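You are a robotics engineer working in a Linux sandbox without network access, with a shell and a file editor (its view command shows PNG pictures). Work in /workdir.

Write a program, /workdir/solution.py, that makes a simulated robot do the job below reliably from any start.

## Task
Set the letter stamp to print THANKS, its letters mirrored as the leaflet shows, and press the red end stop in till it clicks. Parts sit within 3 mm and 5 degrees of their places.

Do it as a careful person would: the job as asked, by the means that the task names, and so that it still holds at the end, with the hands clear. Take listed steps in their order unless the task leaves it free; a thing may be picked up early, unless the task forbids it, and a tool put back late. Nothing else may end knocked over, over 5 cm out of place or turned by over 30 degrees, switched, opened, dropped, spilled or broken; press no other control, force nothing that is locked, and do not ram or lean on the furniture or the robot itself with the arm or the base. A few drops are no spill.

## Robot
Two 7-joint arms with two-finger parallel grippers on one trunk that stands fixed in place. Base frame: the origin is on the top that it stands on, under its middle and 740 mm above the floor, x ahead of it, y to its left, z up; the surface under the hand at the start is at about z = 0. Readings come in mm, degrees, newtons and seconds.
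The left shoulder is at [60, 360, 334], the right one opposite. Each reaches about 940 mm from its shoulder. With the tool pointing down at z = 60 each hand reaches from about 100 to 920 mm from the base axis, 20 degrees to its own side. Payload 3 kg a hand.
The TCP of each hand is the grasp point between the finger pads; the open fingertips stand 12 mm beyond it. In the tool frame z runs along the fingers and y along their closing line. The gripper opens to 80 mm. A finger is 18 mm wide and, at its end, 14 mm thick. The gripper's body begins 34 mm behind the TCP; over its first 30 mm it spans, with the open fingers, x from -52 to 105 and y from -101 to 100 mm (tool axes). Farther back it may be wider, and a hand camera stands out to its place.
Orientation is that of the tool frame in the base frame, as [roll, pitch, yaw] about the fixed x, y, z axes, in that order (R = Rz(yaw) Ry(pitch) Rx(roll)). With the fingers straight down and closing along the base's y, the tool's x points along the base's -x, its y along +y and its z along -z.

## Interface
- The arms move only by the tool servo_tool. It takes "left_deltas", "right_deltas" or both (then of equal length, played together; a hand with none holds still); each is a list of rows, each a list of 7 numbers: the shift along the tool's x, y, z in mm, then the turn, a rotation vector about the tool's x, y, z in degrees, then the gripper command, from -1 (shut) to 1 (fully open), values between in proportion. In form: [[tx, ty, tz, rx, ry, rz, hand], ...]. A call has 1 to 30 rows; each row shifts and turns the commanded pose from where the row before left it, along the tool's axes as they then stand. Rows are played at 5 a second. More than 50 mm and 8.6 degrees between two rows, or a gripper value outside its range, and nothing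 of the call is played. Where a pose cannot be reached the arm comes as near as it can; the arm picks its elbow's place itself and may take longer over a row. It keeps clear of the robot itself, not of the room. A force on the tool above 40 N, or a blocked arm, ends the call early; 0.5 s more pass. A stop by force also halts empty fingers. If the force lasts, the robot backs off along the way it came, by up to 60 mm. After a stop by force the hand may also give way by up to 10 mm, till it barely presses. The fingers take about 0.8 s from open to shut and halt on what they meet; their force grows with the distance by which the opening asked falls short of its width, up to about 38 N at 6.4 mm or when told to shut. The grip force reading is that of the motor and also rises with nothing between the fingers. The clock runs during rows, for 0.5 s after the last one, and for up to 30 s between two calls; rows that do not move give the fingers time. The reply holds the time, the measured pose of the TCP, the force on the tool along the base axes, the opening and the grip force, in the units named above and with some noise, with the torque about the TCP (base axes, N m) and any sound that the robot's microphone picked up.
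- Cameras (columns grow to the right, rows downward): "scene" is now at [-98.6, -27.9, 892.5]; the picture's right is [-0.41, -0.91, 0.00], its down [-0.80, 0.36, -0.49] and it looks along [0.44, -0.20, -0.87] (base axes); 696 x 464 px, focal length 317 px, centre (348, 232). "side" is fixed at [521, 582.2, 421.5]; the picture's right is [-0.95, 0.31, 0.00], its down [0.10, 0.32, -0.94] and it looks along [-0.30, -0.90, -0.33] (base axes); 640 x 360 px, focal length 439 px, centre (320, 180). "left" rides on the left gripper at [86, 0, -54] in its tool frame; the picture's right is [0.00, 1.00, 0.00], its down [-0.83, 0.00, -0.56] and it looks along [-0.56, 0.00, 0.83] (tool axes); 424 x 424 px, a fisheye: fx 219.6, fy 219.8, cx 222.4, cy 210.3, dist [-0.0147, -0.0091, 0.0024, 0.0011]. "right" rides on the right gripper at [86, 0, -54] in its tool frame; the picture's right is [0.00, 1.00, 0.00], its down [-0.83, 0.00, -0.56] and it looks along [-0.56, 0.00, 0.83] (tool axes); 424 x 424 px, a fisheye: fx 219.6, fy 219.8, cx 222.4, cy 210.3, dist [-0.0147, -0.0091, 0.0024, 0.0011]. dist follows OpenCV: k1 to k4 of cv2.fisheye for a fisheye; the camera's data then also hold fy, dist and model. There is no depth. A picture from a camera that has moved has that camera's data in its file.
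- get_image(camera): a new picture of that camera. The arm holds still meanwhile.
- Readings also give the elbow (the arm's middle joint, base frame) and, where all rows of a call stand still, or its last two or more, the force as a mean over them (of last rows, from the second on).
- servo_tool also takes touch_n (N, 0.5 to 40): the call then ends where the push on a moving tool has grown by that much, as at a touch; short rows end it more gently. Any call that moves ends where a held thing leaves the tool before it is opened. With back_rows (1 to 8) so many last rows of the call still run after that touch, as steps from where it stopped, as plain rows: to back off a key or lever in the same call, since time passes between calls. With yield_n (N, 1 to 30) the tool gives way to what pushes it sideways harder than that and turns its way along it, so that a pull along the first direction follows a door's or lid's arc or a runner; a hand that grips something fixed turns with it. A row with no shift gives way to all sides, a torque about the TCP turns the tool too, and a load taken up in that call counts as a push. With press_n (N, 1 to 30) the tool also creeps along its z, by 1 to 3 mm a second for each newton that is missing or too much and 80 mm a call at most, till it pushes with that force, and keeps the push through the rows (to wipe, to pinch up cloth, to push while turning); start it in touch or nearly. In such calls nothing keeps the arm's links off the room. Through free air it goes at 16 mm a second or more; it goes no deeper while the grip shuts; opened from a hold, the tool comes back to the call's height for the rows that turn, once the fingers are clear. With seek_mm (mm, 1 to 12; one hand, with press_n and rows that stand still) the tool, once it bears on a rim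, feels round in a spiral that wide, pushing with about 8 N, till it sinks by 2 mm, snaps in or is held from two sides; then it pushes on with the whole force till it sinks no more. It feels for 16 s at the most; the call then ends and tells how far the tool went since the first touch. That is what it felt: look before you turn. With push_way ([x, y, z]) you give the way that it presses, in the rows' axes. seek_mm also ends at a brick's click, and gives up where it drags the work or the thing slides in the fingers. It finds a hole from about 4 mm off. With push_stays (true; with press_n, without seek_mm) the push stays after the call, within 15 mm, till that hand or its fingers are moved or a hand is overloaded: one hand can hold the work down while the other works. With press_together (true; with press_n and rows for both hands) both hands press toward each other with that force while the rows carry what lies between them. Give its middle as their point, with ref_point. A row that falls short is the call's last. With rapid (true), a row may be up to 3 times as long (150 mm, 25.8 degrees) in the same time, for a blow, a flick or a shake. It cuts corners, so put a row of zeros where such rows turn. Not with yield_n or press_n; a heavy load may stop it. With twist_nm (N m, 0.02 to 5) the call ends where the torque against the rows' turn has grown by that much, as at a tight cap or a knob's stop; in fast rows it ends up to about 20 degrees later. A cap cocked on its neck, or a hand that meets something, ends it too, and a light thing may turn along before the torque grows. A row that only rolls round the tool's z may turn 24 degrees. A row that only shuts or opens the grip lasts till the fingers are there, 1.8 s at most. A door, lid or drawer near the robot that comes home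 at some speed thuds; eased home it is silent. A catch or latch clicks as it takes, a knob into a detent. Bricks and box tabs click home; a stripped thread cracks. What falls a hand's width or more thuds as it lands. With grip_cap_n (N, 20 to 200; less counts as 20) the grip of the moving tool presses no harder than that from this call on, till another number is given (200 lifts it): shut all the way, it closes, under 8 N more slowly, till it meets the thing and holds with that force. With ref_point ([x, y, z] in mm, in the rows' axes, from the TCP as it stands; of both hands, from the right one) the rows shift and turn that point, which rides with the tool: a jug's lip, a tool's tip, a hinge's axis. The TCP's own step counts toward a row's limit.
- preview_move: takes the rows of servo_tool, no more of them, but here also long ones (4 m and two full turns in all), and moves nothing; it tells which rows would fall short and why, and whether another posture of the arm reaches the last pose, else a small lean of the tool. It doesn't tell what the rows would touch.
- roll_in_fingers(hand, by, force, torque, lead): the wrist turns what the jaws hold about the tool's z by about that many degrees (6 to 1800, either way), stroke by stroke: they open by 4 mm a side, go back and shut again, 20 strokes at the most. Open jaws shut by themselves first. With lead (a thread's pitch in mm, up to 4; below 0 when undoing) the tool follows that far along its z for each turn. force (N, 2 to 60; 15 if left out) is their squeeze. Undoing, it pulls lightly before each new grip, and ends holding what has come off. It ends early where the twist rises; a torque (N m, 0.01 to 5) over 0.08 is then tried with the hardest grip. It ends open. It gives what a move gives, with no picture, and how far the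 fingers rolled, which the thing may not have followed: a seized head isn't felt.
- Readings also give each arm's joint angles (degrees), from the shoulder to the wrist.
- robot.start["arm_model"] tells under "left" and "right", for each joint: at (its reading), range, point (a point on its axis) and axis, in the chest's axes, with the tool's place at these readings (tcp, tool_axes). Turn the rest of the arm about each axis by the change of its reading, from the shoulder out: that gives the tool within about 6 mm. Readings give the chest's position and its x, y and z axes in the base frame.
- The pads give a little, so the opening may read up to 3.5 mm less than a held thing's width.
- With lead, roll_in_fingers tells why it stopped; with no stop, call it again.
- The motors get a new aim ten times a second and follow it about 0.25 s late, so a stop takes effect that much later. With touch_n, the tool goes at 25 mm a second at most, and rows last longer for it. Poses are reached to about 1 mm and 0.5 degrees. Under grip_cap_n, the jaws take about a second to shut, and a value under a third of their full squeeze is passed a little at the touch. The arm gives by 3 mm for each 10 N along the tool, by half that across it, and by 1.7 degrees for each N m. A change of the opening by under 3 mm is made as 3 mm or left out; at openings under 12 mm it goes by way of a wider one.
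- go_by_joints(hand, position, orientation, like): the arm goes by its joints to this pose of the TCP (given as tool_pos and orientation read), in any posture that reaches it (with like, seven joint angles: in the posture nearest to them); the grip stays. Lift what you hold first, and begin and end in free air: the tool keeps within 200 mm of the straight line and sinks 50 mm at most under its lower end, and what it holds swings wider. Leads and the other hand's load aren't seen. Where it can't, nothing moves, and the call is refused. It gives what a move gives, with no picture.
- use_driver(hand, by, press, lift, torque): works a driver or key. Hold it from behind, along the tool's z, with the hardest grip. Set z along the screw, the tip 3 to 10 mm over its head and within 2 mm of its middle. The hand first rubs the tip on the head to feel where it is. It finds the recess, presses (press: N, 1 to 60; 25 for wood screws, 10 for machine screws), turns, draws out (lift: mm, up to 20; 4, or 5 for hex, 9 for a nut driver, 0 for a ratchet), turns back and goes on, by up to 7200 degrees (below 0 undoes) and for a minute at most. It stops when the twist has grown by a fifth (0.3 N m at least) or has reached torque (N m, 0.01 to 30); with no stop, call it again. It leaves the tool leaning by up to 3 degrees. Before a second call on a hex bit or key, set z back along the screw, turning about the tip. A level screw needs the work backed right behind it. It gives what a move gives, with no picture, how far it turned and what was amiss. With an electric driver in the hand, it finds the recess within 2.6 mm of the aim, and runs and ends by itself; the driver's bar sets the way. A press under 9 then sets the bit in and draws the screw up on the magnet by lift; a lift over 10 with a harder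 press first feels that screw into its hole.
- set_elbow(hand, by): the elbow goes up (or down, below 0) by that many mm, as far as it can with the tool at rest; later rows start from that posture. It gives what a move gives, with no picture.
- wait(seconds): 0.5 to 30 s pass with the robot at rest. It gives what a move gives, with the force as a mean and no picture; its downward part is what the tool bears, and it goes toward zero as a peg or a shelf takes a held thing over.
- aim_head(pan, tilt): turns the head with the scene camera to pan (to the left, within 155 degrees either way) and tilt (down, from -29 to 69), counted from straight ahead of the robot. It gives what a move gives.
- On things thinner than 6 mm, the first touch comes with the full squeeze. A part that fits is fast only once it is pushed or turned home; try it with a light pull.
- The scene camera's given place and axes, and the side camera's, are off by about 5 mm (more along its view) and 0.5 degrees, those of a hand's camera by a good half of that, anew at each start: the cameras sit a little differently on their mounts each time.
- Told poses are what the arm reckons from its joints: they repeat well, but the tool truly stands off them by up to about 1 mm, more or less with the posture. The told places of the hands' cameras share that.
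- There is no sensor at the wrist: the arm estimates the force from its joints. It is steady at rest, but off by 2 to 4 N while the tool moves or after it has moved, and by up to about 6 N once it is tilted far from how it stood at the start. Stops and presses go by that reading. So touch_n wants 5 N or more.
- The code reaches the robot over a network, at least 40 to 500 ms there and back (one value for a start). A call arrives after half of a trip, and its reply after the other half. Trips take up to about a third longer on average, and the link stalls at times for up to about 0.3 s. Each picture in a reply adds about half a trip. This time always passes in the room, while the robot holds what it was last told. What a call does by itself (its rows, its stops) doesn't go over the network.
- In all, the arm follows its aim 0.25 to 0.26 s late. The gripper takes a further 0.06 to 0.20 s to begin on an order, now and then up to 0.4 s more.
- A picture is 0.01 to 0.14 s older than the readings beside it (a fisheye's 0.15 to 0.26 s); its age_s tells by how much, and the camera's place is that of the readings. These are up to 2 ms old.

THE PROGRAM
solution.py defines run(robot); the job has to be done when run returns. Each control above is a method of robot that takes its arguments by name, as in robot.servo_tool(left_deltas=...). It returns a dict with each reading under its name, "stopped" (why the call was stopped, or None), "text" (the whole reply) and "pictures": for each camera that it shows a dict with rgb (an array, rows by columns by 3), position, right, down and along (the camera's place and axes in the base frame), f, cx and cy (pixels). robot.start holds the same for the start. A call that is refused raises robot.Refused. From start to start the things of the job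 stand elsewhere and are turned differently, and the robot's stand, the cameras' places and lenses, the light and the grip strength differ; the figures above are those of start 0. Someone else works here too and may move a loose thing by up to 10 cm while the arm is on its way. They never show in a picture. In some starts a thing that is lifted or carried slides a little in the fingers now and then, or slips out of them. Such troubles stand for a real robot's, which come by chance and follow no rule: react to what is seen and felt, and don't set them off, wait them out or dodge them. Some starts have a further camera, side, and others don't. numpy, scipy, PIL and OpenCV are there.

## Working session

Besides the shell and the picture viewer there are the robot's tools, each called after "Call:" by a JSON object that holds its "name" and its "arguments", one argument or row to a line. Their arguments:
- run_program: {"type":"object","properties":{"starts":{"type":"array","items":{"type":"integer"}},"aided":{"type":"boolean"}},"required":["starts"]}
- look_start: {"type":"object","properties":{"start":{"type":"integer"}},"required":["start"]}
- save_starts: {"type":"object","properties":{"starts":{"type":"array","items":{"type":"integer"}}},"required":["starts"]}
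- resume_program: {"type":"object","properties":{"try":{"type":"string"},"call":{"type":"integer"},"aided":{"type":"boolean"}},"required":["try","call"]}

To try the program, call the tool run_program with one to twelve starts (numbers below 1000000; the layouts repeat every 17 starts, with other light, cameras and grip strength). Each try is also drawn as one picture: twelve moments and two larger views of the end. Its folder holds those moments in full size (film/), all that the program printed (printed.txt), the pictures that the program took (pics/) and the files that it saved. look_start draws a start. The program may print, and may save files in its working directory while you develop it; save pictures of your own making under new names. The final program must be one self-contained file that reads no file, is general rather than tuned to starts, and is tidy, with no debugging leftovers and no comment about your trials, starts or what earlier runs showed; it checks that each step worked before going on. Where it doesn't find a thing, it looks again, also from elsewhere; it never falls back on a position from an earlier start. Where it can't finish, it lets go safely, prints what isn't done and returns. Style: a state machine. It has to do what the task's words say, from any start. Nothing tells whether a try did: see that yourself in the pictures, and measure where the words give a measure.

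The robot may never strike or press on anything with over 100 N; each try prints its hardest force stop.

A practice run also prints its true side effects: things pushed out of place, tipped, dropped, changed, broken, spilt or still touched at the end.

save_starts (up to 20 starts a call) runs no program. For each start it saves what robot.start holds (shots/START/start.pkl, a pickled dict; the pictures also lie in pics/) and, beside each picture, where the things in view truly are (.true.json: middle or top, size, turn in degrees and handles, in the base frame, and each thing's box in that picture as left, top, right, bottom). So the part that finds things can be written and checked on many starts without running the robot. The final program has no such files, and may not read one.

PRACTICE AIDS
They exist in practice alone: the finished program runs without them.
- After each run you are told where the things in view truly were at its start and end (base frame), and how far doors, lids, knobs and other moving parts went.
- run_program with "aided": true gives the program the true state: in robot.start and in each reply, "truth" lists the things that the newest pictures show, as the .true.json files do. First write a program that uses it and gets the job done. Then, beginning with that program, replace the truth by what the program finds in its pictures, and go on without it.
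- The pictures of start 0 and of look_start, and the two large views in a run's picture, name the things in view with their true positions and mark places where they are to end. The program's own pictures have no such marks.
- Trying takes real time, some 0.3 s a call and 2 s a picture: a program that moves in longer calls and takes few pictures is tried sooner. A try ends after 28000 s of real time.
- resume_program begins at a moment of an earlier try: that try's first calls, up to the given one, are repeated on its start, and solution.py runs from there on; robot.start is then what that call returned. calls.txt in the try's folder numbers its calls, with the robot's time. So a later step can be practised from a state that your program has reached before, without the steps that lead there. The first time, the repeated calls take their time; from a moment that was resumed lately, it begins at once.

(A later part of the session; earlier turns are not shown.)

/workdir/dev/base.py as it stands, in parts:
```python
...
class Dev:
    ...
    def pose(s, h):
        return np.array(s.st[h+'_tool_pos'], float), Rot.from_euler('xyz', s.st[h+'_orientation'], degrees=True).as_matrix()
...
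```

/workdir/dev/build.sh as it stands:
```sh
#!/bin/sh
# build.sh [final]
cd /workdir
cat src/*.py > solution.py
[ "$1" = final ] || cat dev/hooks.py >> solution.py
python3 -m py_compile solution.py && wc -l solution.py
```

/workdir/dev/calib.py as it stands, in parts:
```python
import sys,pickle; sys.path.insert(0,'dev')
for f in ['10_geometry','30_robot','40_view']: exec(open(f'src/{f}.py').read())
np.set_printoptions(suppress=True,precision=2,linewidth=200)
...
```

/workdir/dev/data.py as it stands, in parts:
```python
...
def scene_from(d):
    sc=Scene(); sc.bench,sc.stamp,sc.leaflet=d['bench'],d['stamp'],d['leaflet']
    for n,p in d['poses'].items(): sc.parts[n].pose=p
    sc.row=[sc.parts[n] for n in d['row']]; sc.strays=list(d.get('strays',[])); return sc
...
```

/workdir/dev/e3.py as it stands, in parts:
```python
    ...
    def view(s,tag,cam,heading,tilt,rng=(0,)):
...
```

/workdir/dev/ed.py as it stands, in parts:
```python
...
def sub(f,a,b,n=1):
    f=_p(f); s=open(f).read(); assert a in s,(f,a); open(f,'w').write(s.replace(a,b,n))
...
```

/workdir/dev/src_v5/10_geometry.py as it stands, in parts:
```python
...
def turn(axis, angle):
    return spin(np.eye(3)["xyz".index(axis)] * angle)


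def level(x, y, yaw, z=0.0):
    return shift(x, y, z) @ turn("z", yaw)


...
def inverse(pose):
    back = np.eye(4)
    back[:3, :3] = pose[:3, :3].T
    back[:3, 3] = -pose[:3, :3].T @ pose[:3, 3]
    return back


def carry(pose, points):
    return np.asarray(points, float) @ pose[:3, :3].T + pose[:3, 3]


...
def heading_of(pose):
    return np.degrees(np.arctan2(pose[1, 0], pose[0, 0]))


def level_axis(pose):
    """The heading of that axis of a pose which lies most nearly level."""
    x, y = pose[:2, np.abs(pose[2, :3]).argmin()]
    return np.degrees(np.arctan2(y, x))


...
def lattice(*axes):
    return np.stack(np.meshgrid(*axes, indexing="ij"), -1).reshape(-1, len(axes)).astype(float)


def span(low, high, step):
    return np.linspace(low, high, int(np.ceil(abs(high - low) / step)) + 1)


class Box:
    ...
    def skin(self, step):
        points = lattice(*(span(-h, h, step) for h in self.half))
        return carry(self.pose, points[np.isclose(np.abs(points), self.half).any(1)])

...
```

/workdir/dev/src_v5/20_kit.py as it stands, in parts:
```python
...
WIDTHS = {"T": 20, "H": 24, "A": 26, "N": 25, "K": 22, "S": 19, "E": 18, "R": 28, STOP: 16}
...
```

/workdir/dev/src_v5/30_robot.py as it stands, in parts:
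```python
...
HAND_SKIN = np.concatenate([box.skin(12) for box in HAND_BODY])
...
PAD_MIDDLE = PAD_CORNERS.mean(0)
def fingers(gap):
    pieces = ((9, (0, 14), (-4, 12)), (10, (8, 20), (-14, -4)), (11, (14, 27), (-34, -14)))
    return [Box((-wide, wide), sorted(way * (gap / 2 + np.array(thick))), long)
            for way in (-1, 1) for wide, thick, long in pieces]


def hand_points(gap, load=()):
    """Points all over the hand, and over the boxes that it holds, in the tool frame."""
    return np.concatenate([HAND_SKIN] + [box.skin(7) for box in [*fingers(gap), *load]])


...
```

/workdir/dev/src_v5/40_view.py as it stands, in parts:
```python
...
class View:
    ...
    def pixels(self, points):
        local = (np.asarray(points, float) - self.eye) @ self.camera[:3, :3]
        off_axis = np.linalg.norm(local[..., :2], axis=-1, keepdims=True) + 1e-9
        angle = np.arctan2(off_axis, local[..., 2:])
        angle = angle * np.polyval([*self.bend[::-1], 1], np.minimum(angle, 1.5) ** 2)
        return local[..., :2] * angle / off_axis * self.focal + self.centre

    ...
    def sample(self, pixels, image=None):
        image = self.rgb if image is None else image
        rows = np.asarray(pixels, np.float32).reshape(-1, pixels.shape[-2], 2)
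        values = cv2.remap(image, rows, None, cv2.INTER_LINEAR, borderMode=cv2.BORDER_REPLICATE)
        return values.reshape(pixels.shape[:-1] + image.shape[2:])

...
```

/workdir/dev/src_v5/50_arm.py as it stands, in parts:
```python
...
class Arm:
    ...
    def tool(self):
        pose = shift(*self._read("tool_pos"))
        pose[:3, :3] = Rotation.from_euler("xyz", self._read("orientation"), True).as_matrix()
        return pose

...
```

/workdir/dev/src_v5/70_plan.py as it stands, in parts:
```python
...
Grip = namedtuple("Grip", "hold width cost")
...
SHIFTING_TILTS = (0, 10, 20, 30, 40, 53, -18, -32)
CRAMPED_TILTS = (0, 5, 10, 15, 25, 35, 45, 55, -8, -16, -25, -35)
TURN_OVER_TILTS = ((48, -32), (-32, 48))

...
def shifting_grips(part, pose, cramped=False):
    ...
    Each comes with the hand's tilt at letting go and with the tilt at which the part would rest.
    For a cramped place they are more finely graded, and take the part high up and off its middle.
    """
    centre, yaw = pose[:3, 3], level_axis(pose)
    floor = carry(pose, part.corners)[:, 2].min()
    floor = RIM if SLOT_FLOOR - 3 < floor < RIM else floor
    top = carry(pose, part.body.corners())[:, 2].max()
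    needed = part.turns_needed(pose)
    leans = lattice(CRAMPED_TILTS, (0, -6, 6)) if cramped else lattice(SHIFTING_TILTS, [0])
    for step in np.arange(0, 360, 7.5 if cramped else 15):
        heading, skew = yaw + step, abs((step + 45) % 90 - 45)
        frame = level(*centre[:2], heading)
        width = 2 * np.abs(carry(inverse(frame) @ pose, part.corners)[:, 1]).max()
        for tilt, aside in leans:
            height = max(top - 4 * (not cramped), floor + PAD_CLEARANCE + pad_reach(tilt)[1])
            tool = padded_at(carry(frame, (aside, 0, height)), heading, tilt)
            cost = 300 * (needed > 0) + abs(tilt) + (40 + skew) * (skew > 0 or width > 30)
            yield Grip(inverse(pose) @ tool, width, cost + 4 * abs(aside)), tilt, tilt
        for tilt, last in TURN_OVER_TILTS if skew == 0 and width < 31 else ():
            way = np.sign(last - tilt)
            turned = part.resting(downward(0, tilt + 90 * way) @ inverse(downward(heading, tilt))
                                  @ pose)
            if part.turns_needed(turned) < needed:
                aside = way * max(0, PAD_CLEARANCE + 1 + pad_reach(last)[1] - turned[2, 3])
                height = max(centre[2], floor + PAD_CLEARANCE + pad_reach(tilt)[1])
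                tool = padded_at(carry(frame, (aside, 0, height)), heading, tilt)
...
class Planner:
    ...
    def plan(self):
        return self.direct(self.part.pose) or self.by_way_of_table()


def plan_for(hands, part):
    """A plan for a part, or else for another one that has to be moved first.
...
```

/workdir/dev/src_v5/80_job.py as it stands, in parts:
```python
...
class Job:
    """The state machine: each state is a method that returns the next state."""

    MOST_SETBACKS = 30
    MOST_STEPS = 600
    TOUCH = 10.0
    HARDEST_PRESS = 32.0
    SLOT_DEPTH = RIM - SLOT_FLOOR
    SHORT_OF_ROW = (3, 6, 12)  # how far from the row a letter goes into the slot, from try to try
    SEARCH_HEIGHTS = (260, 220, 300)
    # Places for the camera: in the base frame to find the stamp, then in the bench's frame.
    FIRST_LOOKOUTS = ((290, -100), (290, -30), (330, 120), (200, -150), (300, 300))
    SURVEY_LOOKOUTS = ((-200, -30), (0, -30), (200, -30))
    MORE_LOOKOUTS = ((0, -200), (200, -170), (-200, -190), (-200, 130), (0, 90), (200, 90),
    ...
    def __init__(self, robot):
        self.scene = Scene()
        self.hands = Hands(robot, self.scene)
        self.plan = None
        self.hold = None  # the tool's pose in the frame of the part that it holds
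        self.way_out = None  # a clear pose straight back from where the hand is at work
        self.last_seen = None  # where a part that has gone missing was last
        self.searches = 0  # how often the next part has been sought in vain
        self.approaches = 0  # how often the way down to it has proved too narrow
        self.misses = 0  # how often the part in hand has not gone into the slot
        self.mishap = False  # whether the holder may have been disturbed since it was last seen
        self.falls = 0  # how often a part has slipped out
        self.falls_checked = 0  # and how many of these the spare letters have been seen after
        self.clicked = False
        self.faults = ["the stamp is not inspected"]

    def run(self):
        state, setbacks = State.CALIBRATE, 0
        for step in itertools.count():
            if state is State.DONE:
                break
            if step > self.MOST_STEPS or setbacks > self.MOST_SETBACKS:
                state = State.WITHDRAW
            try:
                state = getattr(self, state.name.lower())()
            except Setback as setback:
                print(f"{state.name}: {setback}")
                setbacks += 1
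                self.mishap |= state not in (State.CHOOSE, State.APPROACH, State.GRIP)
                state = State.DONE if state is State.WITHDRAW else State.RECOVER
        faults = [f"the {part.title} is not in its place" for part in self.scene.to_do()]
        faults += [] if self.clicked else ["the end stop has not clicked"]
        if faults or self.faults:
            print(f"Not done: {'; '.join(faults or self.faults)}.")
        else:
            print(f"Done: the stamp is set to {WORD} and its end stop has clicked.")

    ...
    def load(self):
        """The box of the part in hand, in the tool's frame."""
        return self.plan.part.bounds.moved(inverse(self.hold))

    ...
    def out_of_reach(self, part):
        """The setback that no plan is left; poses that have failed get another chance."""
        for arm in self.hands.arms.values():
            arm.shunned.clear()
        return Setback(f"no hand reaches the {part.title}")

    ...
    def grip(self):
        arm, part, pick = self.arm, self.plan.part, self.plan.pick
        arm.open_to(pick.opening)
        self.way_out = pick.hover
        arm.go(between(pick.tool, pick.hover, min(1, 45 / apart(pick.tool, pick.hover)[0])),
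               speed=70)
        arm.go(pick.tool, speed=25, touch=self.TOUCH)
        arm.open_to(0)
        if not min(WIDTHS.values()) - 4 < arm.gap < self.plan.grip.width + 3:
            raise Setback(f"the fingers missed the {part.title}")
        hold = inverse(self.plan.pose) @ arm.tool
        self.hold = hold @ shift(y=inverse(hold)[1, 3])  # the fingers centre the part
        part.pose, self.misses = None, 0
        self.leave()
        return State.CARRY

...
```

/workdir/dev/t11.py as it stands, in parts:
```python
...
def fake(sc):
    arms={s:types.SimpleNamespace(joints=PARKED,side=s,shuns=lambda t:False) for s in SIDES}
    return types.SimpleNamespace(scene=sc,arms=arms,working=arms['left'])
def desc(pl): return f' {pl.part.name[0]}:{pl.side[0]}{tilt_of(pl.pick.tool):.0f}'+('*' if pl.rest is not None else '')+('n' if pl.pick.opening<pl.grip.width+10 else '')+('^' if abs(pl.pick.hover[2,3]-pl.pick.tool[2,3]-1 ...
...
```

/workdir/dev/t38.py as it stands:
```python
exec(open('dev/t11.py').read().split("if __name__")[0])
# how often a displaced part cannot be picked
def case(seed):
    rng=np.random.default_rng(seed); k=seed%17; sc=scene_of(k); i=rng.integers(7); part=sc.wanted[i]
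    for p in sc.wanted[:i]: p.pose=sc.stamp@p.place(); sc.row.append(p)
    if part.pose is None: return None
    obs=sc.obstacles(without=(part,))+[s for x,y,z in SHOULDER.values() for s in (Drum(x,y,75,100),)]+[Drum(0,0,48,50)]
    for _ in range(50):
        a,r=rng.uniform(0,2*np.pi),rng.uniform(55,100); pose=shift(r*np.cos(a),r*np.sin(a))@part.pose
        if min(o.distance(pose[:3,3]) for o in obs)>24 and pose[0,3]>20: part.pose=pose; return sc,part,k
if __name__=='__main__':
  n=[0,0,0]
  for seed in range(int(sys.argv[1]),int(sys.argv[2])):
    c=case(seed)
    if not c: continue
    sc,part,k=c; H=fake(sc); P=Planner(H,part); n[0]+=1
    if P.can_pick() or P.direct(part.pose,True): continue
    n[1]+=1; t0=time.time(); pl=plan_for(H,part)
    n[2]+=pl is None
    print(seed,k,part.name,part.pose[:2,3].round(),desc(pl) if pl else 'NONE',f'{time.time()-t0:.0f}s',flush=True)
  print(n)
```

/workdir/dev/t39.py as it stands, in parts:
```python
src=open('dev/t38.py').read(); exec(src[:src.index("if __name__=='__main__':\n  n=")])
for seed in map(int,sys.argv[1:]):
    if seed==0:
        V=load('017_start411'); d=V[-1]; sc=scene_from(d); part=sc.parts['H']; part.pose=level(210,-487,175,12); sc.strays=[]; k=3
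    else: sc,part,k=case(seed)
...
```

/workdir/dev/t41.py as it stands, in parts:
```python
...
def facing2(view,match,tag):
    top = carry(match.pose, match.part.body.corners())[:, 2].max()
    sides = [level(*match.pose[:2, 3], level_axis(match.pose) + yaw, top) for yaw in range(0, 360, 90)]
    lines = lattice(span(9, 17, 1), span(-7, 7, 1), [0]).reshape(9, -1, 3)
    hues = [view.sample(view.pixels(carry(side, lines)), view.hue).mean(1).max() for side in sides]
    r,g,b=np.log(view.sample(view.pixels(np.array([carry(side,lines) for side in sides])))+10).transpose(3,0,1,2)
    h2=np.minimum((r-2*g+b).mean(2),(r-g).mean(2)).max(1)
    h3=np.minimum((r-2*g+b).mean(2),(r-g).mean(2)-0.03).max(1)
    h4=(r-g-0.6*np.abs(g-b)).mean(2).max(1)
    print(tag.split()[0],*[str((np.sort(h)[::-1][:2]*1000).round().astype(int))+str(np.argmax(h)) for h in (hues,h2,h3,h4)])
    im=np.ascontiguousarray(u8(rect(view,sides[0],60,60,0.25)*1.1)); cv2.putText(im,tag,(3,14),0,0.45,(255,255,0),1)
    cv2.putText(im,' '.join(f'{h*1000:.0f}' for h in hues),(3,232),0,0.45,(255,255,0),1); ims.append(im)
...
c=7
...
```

```bash
cd /workdir; python3 - <<'E'
s=open('dev/t41.py').read()
s=s.replace("    print(tag.split()[0]","""    c=view.sample(view.pixels(np.array([carry(side,lines) for side in sides]))).mean(2); R,G,B=c.transpose(2,0,1)
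    h2=((R-G-0.6*np.abs(G-B))/R.max()).max(1); h3=((R-G-0.8*np.abs(G-B))/R.max()).max(1); h4=((R-G-1.0*np.abs(G-B))/R.max()).max(1)
    if tag.startswith('409/19') or tag.startswith('408/33'): print(c[1].round(),c[3].round())
    print(tag.split()[0]""")
open('dev/t41.py','w').write(s)
E
timeout 550 python3 dev/t41.py
```

```text
315/17 [98  5]3 [111  22]3 [95 -4]3 [79 -6]3
315/19 [44 -4]3 [79 20]3 [57  1]3 [44 -5]3
316/10 [133   5]3 [135  27]3 [115   2]3 [96 -1]3
316/13 [102  15]3 [127  37]3 [111   5]3 [95  1]3
316/15 [140   3]3 [166  32]3 [143   0]3 [121  -2]3
316/17 [82  2]3 [120  19]3 [99  0]3 [79 -4]3
316/19 [61  3]1 [95 25]1 [74  1]1 [53 -1]1
316/21 [146   9]3 [139  27]3 [121   3]3 [102   1]3
316/23 [90  2]3 [124  19]3 [106  -2]3 [87 -5]3
316/28 [105  13]3 [116  44]3 [96  9]3 [77  4]3
316/31 [112   5]3 [129  27]3 [108   1]3 [87 -2]3
316/33 [ 47 -11]0 [89 38]0 [67  3]0 [44 -4]0
316/43 [150   3]3 [145  39]3 [122   5]3 [100   3]3
316/45 [151  -7]3 [166  33]3 [141  -2]3 [116  -4]3
316/47 [100   0]3 [123  31]3 [98  0]3 [80 -3]3
316/49 [72 -5]1 [100  41]1 [76  2]1 [60 -4]1
316/51 [150   1]3 [174  29]3 [152   0]3 [130  -4]3
316/53 [98  4]3 [127  32]3 [109   0]3 [91 -2]3
316/55 [75  3]1 [93 39]1 [74  3]1 [55  2]1
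316/56 [153   5]3 [160  32]3 [138   3]3 [119   0]3
316/59 [114   9]3 [128  37]3 [111   4]3 [96  1]3
316/61 [99  6]3 [119  23]3 [104   2]3 [88 -2]3
316/64 [110   5]3 [142  40]3 [119   3]3 [97  1]3
316/65 [152   0]3 [172  28]3 [152  -1]3 [131  -1]3
316/67 [141 -15]3 [152  32]3 [128  -3]3 [108  -7]3
316/71 [139   8]3 [133  23]3 [114   0]3 [95 -2]3
316/73 [87 -9]1 [113  36]1 [93 -1]1 [72 -4]1
316/75 [ 80 -26]3 [126  32]3 [102  -7]3 [ 78 -13]3
316/88 [161   9]3 [125  13]3 [106   1]3 [91 -1]3
408/15 [67  2]1 [88  7]1 [71  5]1 [55  2]1
408/18 [137  -2]3 [137  20]3 [115  -1]3 [95 -1]3
408/30 [45 -5]3 [75 26]3 [55  5]3 [39 -8]3
[[217. 213. 192.]
 [223. 220. 197.]
 [239. 236. 210.]
 [251. 245. 217.]
 [251. 237. 207.]
 [233. 212. 186.]
 [187. 169. 155.]
 [153. 148. 146.]
 [160. 162. 166.]] [[248. 245. 212.]
 [247. 243. 210.]
 [227. 220. 189.]
 [162. 154. 131.]
 [101.  95.  86.]
 [ 89.  86.  84.]
 [ 96.  96.  97.]
 [120. 122. 124.]
 [146. 149. 154.]]
408/33 [21 10]1 [38  6]1 [27  5]1 [16  4]1
408/34 [71 -1]3 [120  45]3 [91  0]3 [69 -2]3
409/9 [13 12]2 [26  9]1 [8 1]0 [7 0]0
409/12 [110  -3]3 [145  30]3 [123   3]3 [101  -3]3
409/14 [51 14]3 [95 29]3 [74  9]3 [56  7]3
[[240. 219. 172.]
 [240. 219. 172.]
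 [230. 209. 166.]
 [168. 147. 114.]
 [ 75.  59.  42.]
 [ 41.  31.  25.]
 [ 41.  35.  33.]
 [ 44.  40.  38.]
 [ 49.  45.  44.]] [[240. 221. 176.]
 [240. 221. 176.]
 [240. 220. 175.]
 [241. 218. 173.]
 [238. 206. 165.]
 [220. 181. 150.]
 [165. 133. 116.]
 [128. 114. 109.]
 [145. 143. 145.]]
409/19 [71 62]1 [87 25]3 [72 20]3 [57 15]3
409/24 [92 18]0 [112  32]0 [93  7]0 [73  6]0
409/26 [54  0]3 [88 26]3 [67  3]3 [46  1]3
409/55 [103   7]3 [116  13]3 [98  4]3 [79  3]3
409/57 [63 10]3 [82 26]3 [64  2]3 [52  1]3
```

```bash
cd /workdir; cat dev/ed.py; cat > /tmp/e1.py <<'E'
exec(open('/workdir/dev/ed.py').read())
sub('45_find','''    hues = [view.sample(view.pixels(carry(side, lines)), view.hue).mean(1).max() for side in sides]
    return sides[np.argmax(hues)][:3, 0] if max(hues) > sorted(hues)[-2] + 0.022 else (0, 0, -1)
''','''    red, green, blue = np.transpose([view.sample(view.pixels(carry(side, lines))).mean(1)
                                     for side in sides])
    rosy = (red - green - 0.8 * np.abs(green - blue)).max(0) / red.max()
    return sides[rosy.argmax()][:3, 0] if rosy.max() > np.sort(rosy)[-2] + 0.015 else (0, 0, -1)
''')
sub('30_robot','''def hand_points(gap, load=()):
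    """Points all over the hand, and over the boxes that it holds, in the tool frame."""
    return np.concatenate([HAND_SKIN] + [box.skin(7) for box in [*fingers(gap), *load]])
''','''FINGER_SKIN = np.concatenate([box.skin(7) for box in fingers(2)])


def hand_points(gap, load=()):
    """Points all over the hand, and over the boxes that it holds, in the tool frame."""
    opened = FINGER_SKIN + np.sign(FINGER_SKIN) * (0, gap / 2 - 1, 0)
    return np.concatenate([HAND_SKIN, opened] + [box.skin(7) for box in load])
''')
sub('70_plan','''CRAMPED_TILTS = (0, 5, 10, 15, 25, 35, 45, 55, -8, -16, -25, -35)
''','''CRAMPED_LEANS = lattice(span(-45, 60, 7.5), (0, -6, 6, -11, 11, -15, 15))  # tilt, way off middle
''')
sub('70_plan','''    leans = lattice(CRAMPED_TILTS, (0, -6, 6)) if cramped else lattice(SHIFTING_TILTS, [0])
    for step in np.arange(0, 360, 7.5 if cramped else 15):''','''    leans = CRAMPED_LEANS if cramped else lattice(SHIFTING_TILTS, [0])
    for step in range(0, 360, 5 if cramped else 15):''')
sub('70_plan','''            yield Grip(inverse(pose) @ tool, width, cost + 4 * abs(aside)), tilt, tilt''','''            yield Grip(inverse(pose) @ tool, width, cost + (6 + skew / 3) * abs(aside)), tilt, tilt''')
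E
python3 /tmp/e1.py; cat > dev/t42.py <<'E'
src=open('dev/t38.py').read(); exec(src[:src.index("if __name__=='__main__':\n  n=")])
for seed in map(int,sys.argv[1:]):
    if seed==0:
        V=load('017_start411'); d=V[-1]; sc=scene_from(d); part=sc.parts['H']; part.pose=level(210,-487,175,12); sc.strays=[]; k=3
    else: sc,part,k=case(seed)
    t0=time.time(); pl=plan_for(fake(sc),part); x=''
    if pl:
        h=heading_of(pl.pick.tool@turn('z',90))-level_axis(pl.pose); off=np.linalg.norm((carry(pl.pick.tool,PAD_MIDDLE)-pl.pose[:3,3])[:2])
        x=f'skew{(h+45)%90-45:.0f} off{off:.0f} up{(pl.pick.hover-pl.pick.tool)[:3,3].round()}'
    print(seed,k,part.name,part.pose[:2,3].round(),desc(pl) if pl else 'NONE',x,f'{time.time()-t0:.0f}s',flush=True)
E
(timeout 570 python3 dev/t42.py 0 64 87 113 146 173 185 202 255 > /tmp/a1 2>&1 &) ; timeout 570 python3 dev/t42.py 268 302 308 324 328 389 394 428 445 > /tmp/a2 2>&1; sleep 8; cat /tmp/a1 /tmp/a2
```

```text
def _p(f): return '/workdir/'+(f if '/' in f else 'src/'+f)
def sub(f,a,b,n=1):
    f=_p(f); s=open(f).read(); assert a in s,(f,a); open(f,'w').write(s.replace(a,b,n))
def cut(f,a,b,new):
    """replace from marker a up to (not including) marker b"""
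    f=_p(f); s=open(f).read(); i=s.index(a); j=s.index(b,i+1) if b else len(s); open(f,'w').write(s[:i]+new+s[j:])
0 3 H [ 210. -487.] NONE  11s
64 13 N [ 189. -337.] NONE  15s
87 2 K [ 221. -491.] NONE  8s
113 11 A [ 446. -477.] NONE  9s
146 10 end stop [ 159. -292.] NONE  9s
173 3 S [  77. -247.] NONE  9s
185 15 H [ 139. -276.] NONE  12s
202 15 H [ 165. -385.] NONE  11s
255 0 H [ 165. -311.] NONE  12s
268 13 K [  65. -248.] NONE  10s
302 13 S [ 195. -306.] NONE  13s
308 2 K [ 229. -501.] NONE  8s
324 1 N [ 180. -267.] NONE  13s
328 5 H [ 141. -293.] NONE  12s
389 15 H [ 160. -371.] NONE  12s
394 3 H [ 199. -478.] NONE  10s
428 3 H [ 154. -440.] NONE  12s
445 3 H [ 158. -467.] NONE  10sTraceback (most recent call last):
  File "/tmp/e1.py", line 2, in <module>
    sub('45_find','''    hues = [view.sample(view.pixels(carry(side, lines)), view.hue).mean(1).max() for side in sides]
    ~~~^^^^^^^^^^^^^^^^^^^^^^^^^^^^^^^^^^^^^^^^^^^^^^^^^^^^^^^^^^^^^^^^^^^^^^^^^^^^^^^^^^^^^^^^^^^^^^^^^^^^^^^^^^^^^^^^^
        return sides[np.argmax(hues)][:3, 0] if max(hues) > sorted(hues)[-2] + 0.022 else (0, 0, -1)
        ^^^^^^^^^^^^^^^^^^^^^^^^^^^^^^^^^^^^^^^^^^^^^^^^^^^^^^^^^^^^^^^^^^^^^^^^^^^^^^^^^^^^^^^^^^^^
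    ...<3 lines>...
        return sides[rosy.argmax()][:3, 0] if rosy.max() > np.sort(rosy)[-2] + 0.015 else (0, 0, -1)
        ^^^^^^^^^^^^^^^^^^^^^^^^^^^^^^^^^^^^^^^^^^^^^^^^^^^^^^^^^^^^^^^^^^^^^^^^^^^^^^^^^^^^^^^^^^^^
    ''')
    ^^^^
  File "<string>", line 3, in sub
FileNotFoundError: [Errno 2] No such file or directory: '/workdir/src/45_find'
```

```bash
cd /workdir; sed -i "s#^def _p(f).*#def _p(f): return '/workdir/'+(f if '/' in f else 'src/'+f)+('' if '.' in f else '.py')#" dev/ed.py; python3 /tmp/e1.py && { (timeout 570 python3 dev/t42.py 0 64 87 113 146 173 185 202 255 > /tmp/a1 2>&1 &) ; timeout 570 python3 dev/t42.py 268 302 308 324 328 389 394 428 445 > /tmp/a2 2>&1; sleep 8; cat /tmp/a1 /tmp/a2; }
```

```text
0 3 H [ 210. -487.]  H:r60*^ skew-45 off15 up[38. 32. 75.] 23s
64 13 N [ 189. -337.]  N:l-30* skew-10 off11 up[  0.   0. 100.] 40s
87 2 K [ 221. -491.]  K:r60*^ skew40 off0 up[39. 45. 45.] 21s
113 11 A [ 446. -477.] NONE  22s
146 10 end stop [ 159. -292.]  e:r53* skew0 off11 up[  0.   0. 100.] 37s
173 3 S [  77. -247.]  S:l-38* skew25 off15 up[  0.   0. 100.] 22s
185 15 H [ 139. -276.]  H:l-38* skew-25 off11 up[  0.   0. 100.] 34s
202 15 H [ 165. -385.] NONE  29s
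255 0 H [ 165. -311.]  H:l-38* skew10 off11 up[  0.   0. 100.] 30s
268 13 K [  65. -248.]  K:l-38* skew-10 off15 up[  0.   0. 100.] 24s
302 13 S [ 195. -306.]  S:l-15* skew-0 off6 up[  0.   0. 100.] 38s
308 2 K [ 229. -501.]  K:r60*^ skew-40 off6 up[31. 51. 45.] 21s
324 1 N [ 180. -267.] NONE  37s
328 5 H [ 141. -293.] NONE  30s
389 15 H [ 160. -371.] NONE  28s
394 3 H [ 199. -478.]  H:r60*^ skew40 off15 up[40. 29. 75.] 24s
428 3 H [ 154. -440.] NONE  26s
445 3 H [ 158. -467.] NONE  24s
```

```bash
cd /workdir; grep -c "no hand" runs/01[0167]*/trace.txt | grep -v ":0"; cat > /tmp/e2.py <<'E'
exec(open('/workdir/dev/ed.py').read())
sub('80_job','''    MOST_SETBACKS = 30
''','''    MOST_SETBACKS = 30
    MOST_DEAD_ENDS = 5
''')
sub('80_job','''        self.misses = 0  # how''','''        self.dead_ends = 0  # how often no plan has been left
        self.misses = 0  # how''')
sub('80_job','''            if step > self.MOST_STEPS or setbacks > self.MOST_SETBACKS:
''','''            if (step > self.MOST_STEPS or setbacks > self.MOST_SETBACKS
                    or self.dead_ends > self.MOST_DEAD_ENDS):
''')
sub('80_job','''        for arm in self.hands.arms.values():
            arm.shunned.clear()
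''','''        self.dead_ends += 1
        for arm in self.hands.arms.values():
            arm.shunned.clear()
''')
sub('80_job','''        if not min(WIDTHS.values()) - 4 < arm.gap < self.plan.grip.width + 3:
''','''        widest = self.plan.grip.width + 3 if self.plan.rest is None else pick.opening - 2
        if not min(WIDTHS.values()) - 4 < arm.gap < widest:
''')
E
python3 /tmp/e2.py; dev/build.sh
```

```text
runs/011_start316/trace.txt:7
runs/017_start411/trace.txt:30
2091 solution.py
```

Call:
{"name": "run_program", "arguments": {
  "starts": [411,409]
}}

```text
start 411: the program ran to its end; ended at 438 s after 254 calls; force stops 0; side effects: none; picture: runs/018_start411/film.png
truly, at the start (base frame, mm): letter t block middle [205.0, -116.0, 15.0], turned 6.0 degrees; letter h block middle [221.0, -392.0, 15.0], turned 176.0 degrees; letter a block middle [433.0, -240.0, 15.0], turned -32.0 degrees; letter n block middle [278.0, 72.0, 15.0], turned -161.0 degrees; letter k block middle [315.0, -375.0, 15.0], turned 116.0 degrees; letter s block middle [145.0, -244.0, 15.0], turned -48.0 degrees; end stop middle [429.0, -136.0, 8.0], turned 127.0 degrees; stamp leaflet middle [600.0, -240.0, 133.0], turned -92.0 degrees; letter r block middle [265.0, -377.0, 15.0], turned -86.0 degrees; stamp holder middle [325.0, -172.0, 41.0], turned -90.0 degrees; letter e block middle [335.0, 38.0, 15.0], turned -96.0 degrees; gold diamond middle [410.0, 213.0, 13.0], turned -96.0 degrees
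truly, at the end (base frame, mm): letter t block middle [326.0, -240.0, 79.0], turned -90.0 degrees; letter h block middle [326.0, -218.0, 79.0], turned -90.0 degrees; letter a block middle [326.0, -193.0, 79.0], turned -90.0 degrees; letter n block middle [326.0, -167.0, 79.0], turned 90.0 degrees; letter k block middle [325.0, -143.0, 79.0], turned -90.0 degrees; letter s block middle [325.0, -123.0, 79.0], turned -90.0 degrees; end stop middle [326.0, -103.0, 71.0], turned 91.0 degrees
The letter T is in the slot.
The letter H is in the slot.
The letter A is in the slot.
The letter N is in the slot.
The letter K is in the slot.
The letter S is in the slot.
The end stop is in the slot.
Done: the stamp is set to THANKS and its end stop has clicked.

start 409: the program ran to its end; ended at 758 s after 424 calls; force stops 0; side effects: none; picture: runs/018_start409/film.png
truly, at the start (base frame, mm): letter t block middle [228.0, -47.0, 15.0], turned -57.0 degrees; letter h block middle [364.0, -178.0, 15.0], turned 53.0 degrees; letter a block middle [393.0, -290.0, 15.0], turned 151.0 degrees; letter n block middle [151.0, -219.0, 15.0], turned 151.0 degrees; letter k block middle [288.0, -384.0, 15.0], turned 23.0 degrees; letter s block middle [129.0, -26.0, 15.0], turned 39.0 degrees; end stop middle [128.0, -147.0, 8.0], turned -29.0 degrees; stamp leaflet middle [537.0, -108.0, 133.0], turned -91.0 degrees; letter r block middle [215.0, -427.0, 15.0], turned -86.0 degrees; stamp holder middle [275.0, -222.0, 41.0], turned -90.0 degrees; letter e block middle [285.0, -12.0, 15.0], turned -96.0 degrees; gold diamond middle [360.0, 163.0, 13.0], turned -96.0 degrees
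truly, at the end (base frame, mm): letter t block middle [276.0, -290.0, 79.0], turned -90.0 degrees; letter h block middle [275.0, -268.0, 79.0], turned 90.0 degrees; letter a block middle [275.0, -243.0, 79.0], turned -90.0 degrees; letter n block middle [275.0, -217.0, 79.0], turned 90.0 degrees; letter k block middle [276.0, -193.0, 79.0], turned -90.0 degrees; letter s block middle [275.0, -173.0, 79.0], turned -90.0 degrees; end stop middle [275.0, -153.0, 71.0], turned 90.0 degrees
The letter T is in the slot.
The letter H is in the slot.
GRIP: the left arm was stopped: stopped in row 9 (left hand): the held thing left the tool; the commanded pose is now the measured one
The letter A is in the slot.
The letter N is in the slot.
The letter K is in the slot.
CARRY: the left arm was stopped: stopped (left hand): the held thing left the tool; the commanded pose is now the measured one
APPROACH: the left arm has no free way
APPROACH: the right arm has no free way
CARRY: the left arm was stopped: stopped (left hand): the held thing left the tool; the commanded pose is now the measured one
The letter S is in the slot.
The end stop is in the slot.
Done: the stamp is set to THANKS and its end stop has clicked.
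```

```bash
cd /workdir; grep -E "SETBACK|  plan " runs/018_start411/trace.txt | cut -c1-150;  grep -nE "SETBACK|  plan |REFUSED" runs/018_start409/trace.txt | cut -c1-190
```

```text
  plan T left slot tilt 0 [ 205.9 -116.2   12. ] 6 up [0. 0. 1.] -> [ 325.  -237.2   89. ] 0
  plan H left stage tilt -32 [ 221.6 -392.5   12. ] 177 up [0. 0. 1.] -> [ 203.1 -151.3   24.4] -32
  plan H left slot tilt -12 [ 205.6 -152.9   12. ] -61 up [0. 0. 1.] -> [ 324.9 -214.9   90.6] -12
  plan A left slot tilt 0 [ 433.4 -239.6   12. ] -32 up [0. 0. 1.] -> [ 324.6 -190.9   89. ] 0
  plan N left slot tilt 0 [278.   71.3  12. ] 20 up [0. 0. 1.] -> [ 324.9 -165.5   89. ] 0
  plan K left stage tilt 0 [ 315.3 -374.8   12. ] 116 up [0. 0. 1.] -> [ 205.  -152.3   25. ] 0
  plan K left slot tilt 12 [ 205.5 -152.3   12. ] 119 up [0. 0. 1.] -> [ 325.  -141.8   90.6] 12
  plan S left stage tilt -32 [ 144.8 -243.9   12. ] -49 up [0. 0. 1.] -> [ 204.  -210.5   24.4] -32
  plan S left slot tilt 0 [ 205.3 -212.7   12. ] 31 up [0. 0. 1.] -> [ 325.1 -120.6   89. ] 0
  plan end stop left stage tilt 0 [ 430.9 -139.7    8. ] -53 up [-1.  0.  0.] -> [ 205.  -172.3   16. ] 0
  plan end stop left slot tilt -18 [ 202.7 -168.8    8. ] 120 up [-1.  0.  0.] -> [325.2 -95.3  84.2] 72
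26:  plan T left slot tilt 0 [228.  -47.4  12. ] -56 up [0. 0. 1.] -> [ 275.  -287.5   89. ] 0
63:  plan H left stage tilt 10 [ 364.6 -178.5   12. ] 52 up [0. 0. 1.] -> [ 355.4 -122.4   24.9] 10
92:  plan H left slot tilt -24 [ 351.7 -123.    12. ] -89 up [0. 0. 1.] -> [ 275.3 -262.7   91.6] -24
125:  plan A left slot tilt 0 [ 393.2 -290.6   12. ] 150 up [0. 0. 1.] -> [ 275.3 -241.    89. ] 0
132:  plan A left slot tilt 12 [ 393.4 -289.6   12. ] 152 up [0. 0. 1.] -> [ 275.3 -241.9   90.6] 12
142:  SETBACK the left arm was stopped: stopped in row 9 (left hand): the held thing left the tool; the commanded pose is now the measured one
153:  plan A left slot tilt 0 [ 394.3 -289.8   12. ] 151 up [0. 0. 1.] -> [ 275.3 -241.    89. ] 0
188:  plan N left stage tilt 30 [ 150.6 -219.2   12. ] 151 up [0. 0. 1.] -> [195.7 -80.9  24.5] 30
216:  plan N left slot tilt 0 [190.  -92.2  12. ] -29 up [0. 0. 1.] -> [ 275.8 -216.3   89. ] 0
249:  plan K left stage tilt 10 [ 288.2 -384.3   12. ] 22 up [0. 0. 1.] -> [ 374.8 -381.8   24.9] 10
274:  plan K right slot tilt 24 [ 375.5 -382.1   12. ] 30 up [0. 0. 1.] -> [ 275.2 -191.6   91.6] 24
316:  plan S left slot tilt 36 [129.3 -26.   12. ] 38 up [0. 0. 1.] -> [ 275.1 -169.8   92. ] 36
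334:  SETBACK the left arm was stopped: stopped (left hand): the held thing left the tool; the commanded pose is now the measured one
365:   REFUSED go_by_joints it found no way there; nothing moved
369:   REFUSED go_by_joints it found no way there; nothing moved
374:   REFUSED go_by_joints it found no way there; nothing moved
386:  plan S left stage tilt 10 [  41.  -142.9    9.5] 173 up [-1.  0.  0.] -> [173.9 -42.7  18.9] 10
403:  plan S left stage tilt -18 [  40.6 -143.6   13. ] -95 up [0. 1. 0.] -> [ 195.9 -102.7   25.8] -18
411:  plan S left stage tilt 10 [  40.8 -143.2    9.5] 172 up [-1.  0.  0.] -> [173.9 -42.7  18.9] 10
414:  SETBACK the left arm has no free way
417:  plan S right stage tilt 20 [  40.8 -143.2    9.5] 172 up [-1.  0.  0.] -> [173.4 -42.   18.8] 20
423:  SETBACK the right arm has no free way
426:  plan S right stage tilt 0 [  40.8 -143.2    9.5] 172 up [-1.  0.  0.] -> [174.6 -42.7  19. ] 0
444:   REFUSED go_by_joints it found no way there; nothing moved
468:  plan S right stage tilt 48 [172.5 -44.1   9.5] 30 up [-1.  0.  0.] -> [180.8 -42.7  20.2] -32
480:   REFUSED go_by_joints it found no way there; nothing moved
495:  plan S left slot tilt 0 [174.6 -42.6  12. ] -176 up [0. 0. 1.] -> [ 275.3 -170.7   89. ] 0
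514:  SETBACK the left arm was stopped: stopped (left hand): the held thing left the tool; the commanded pose is now the measured one
549:  plan S right stage tilt 48 [187.3  26.3  13. ] 161 up [0. 1. 0.] -> [177.3 -42.7  20.2] -32
581:  plan S left slot tilt 36 [172.1 -42.4  12. ] -91 up [0. 0. 1.] -> [ 275.3 -170.3   92. ] 36
622:  plan end stop left slot tilt -10 [ 123.6 -144.8    8. ] 150 up [-1.  0.  0.] -> [ 275.1 -146.6   83.7] 80
```

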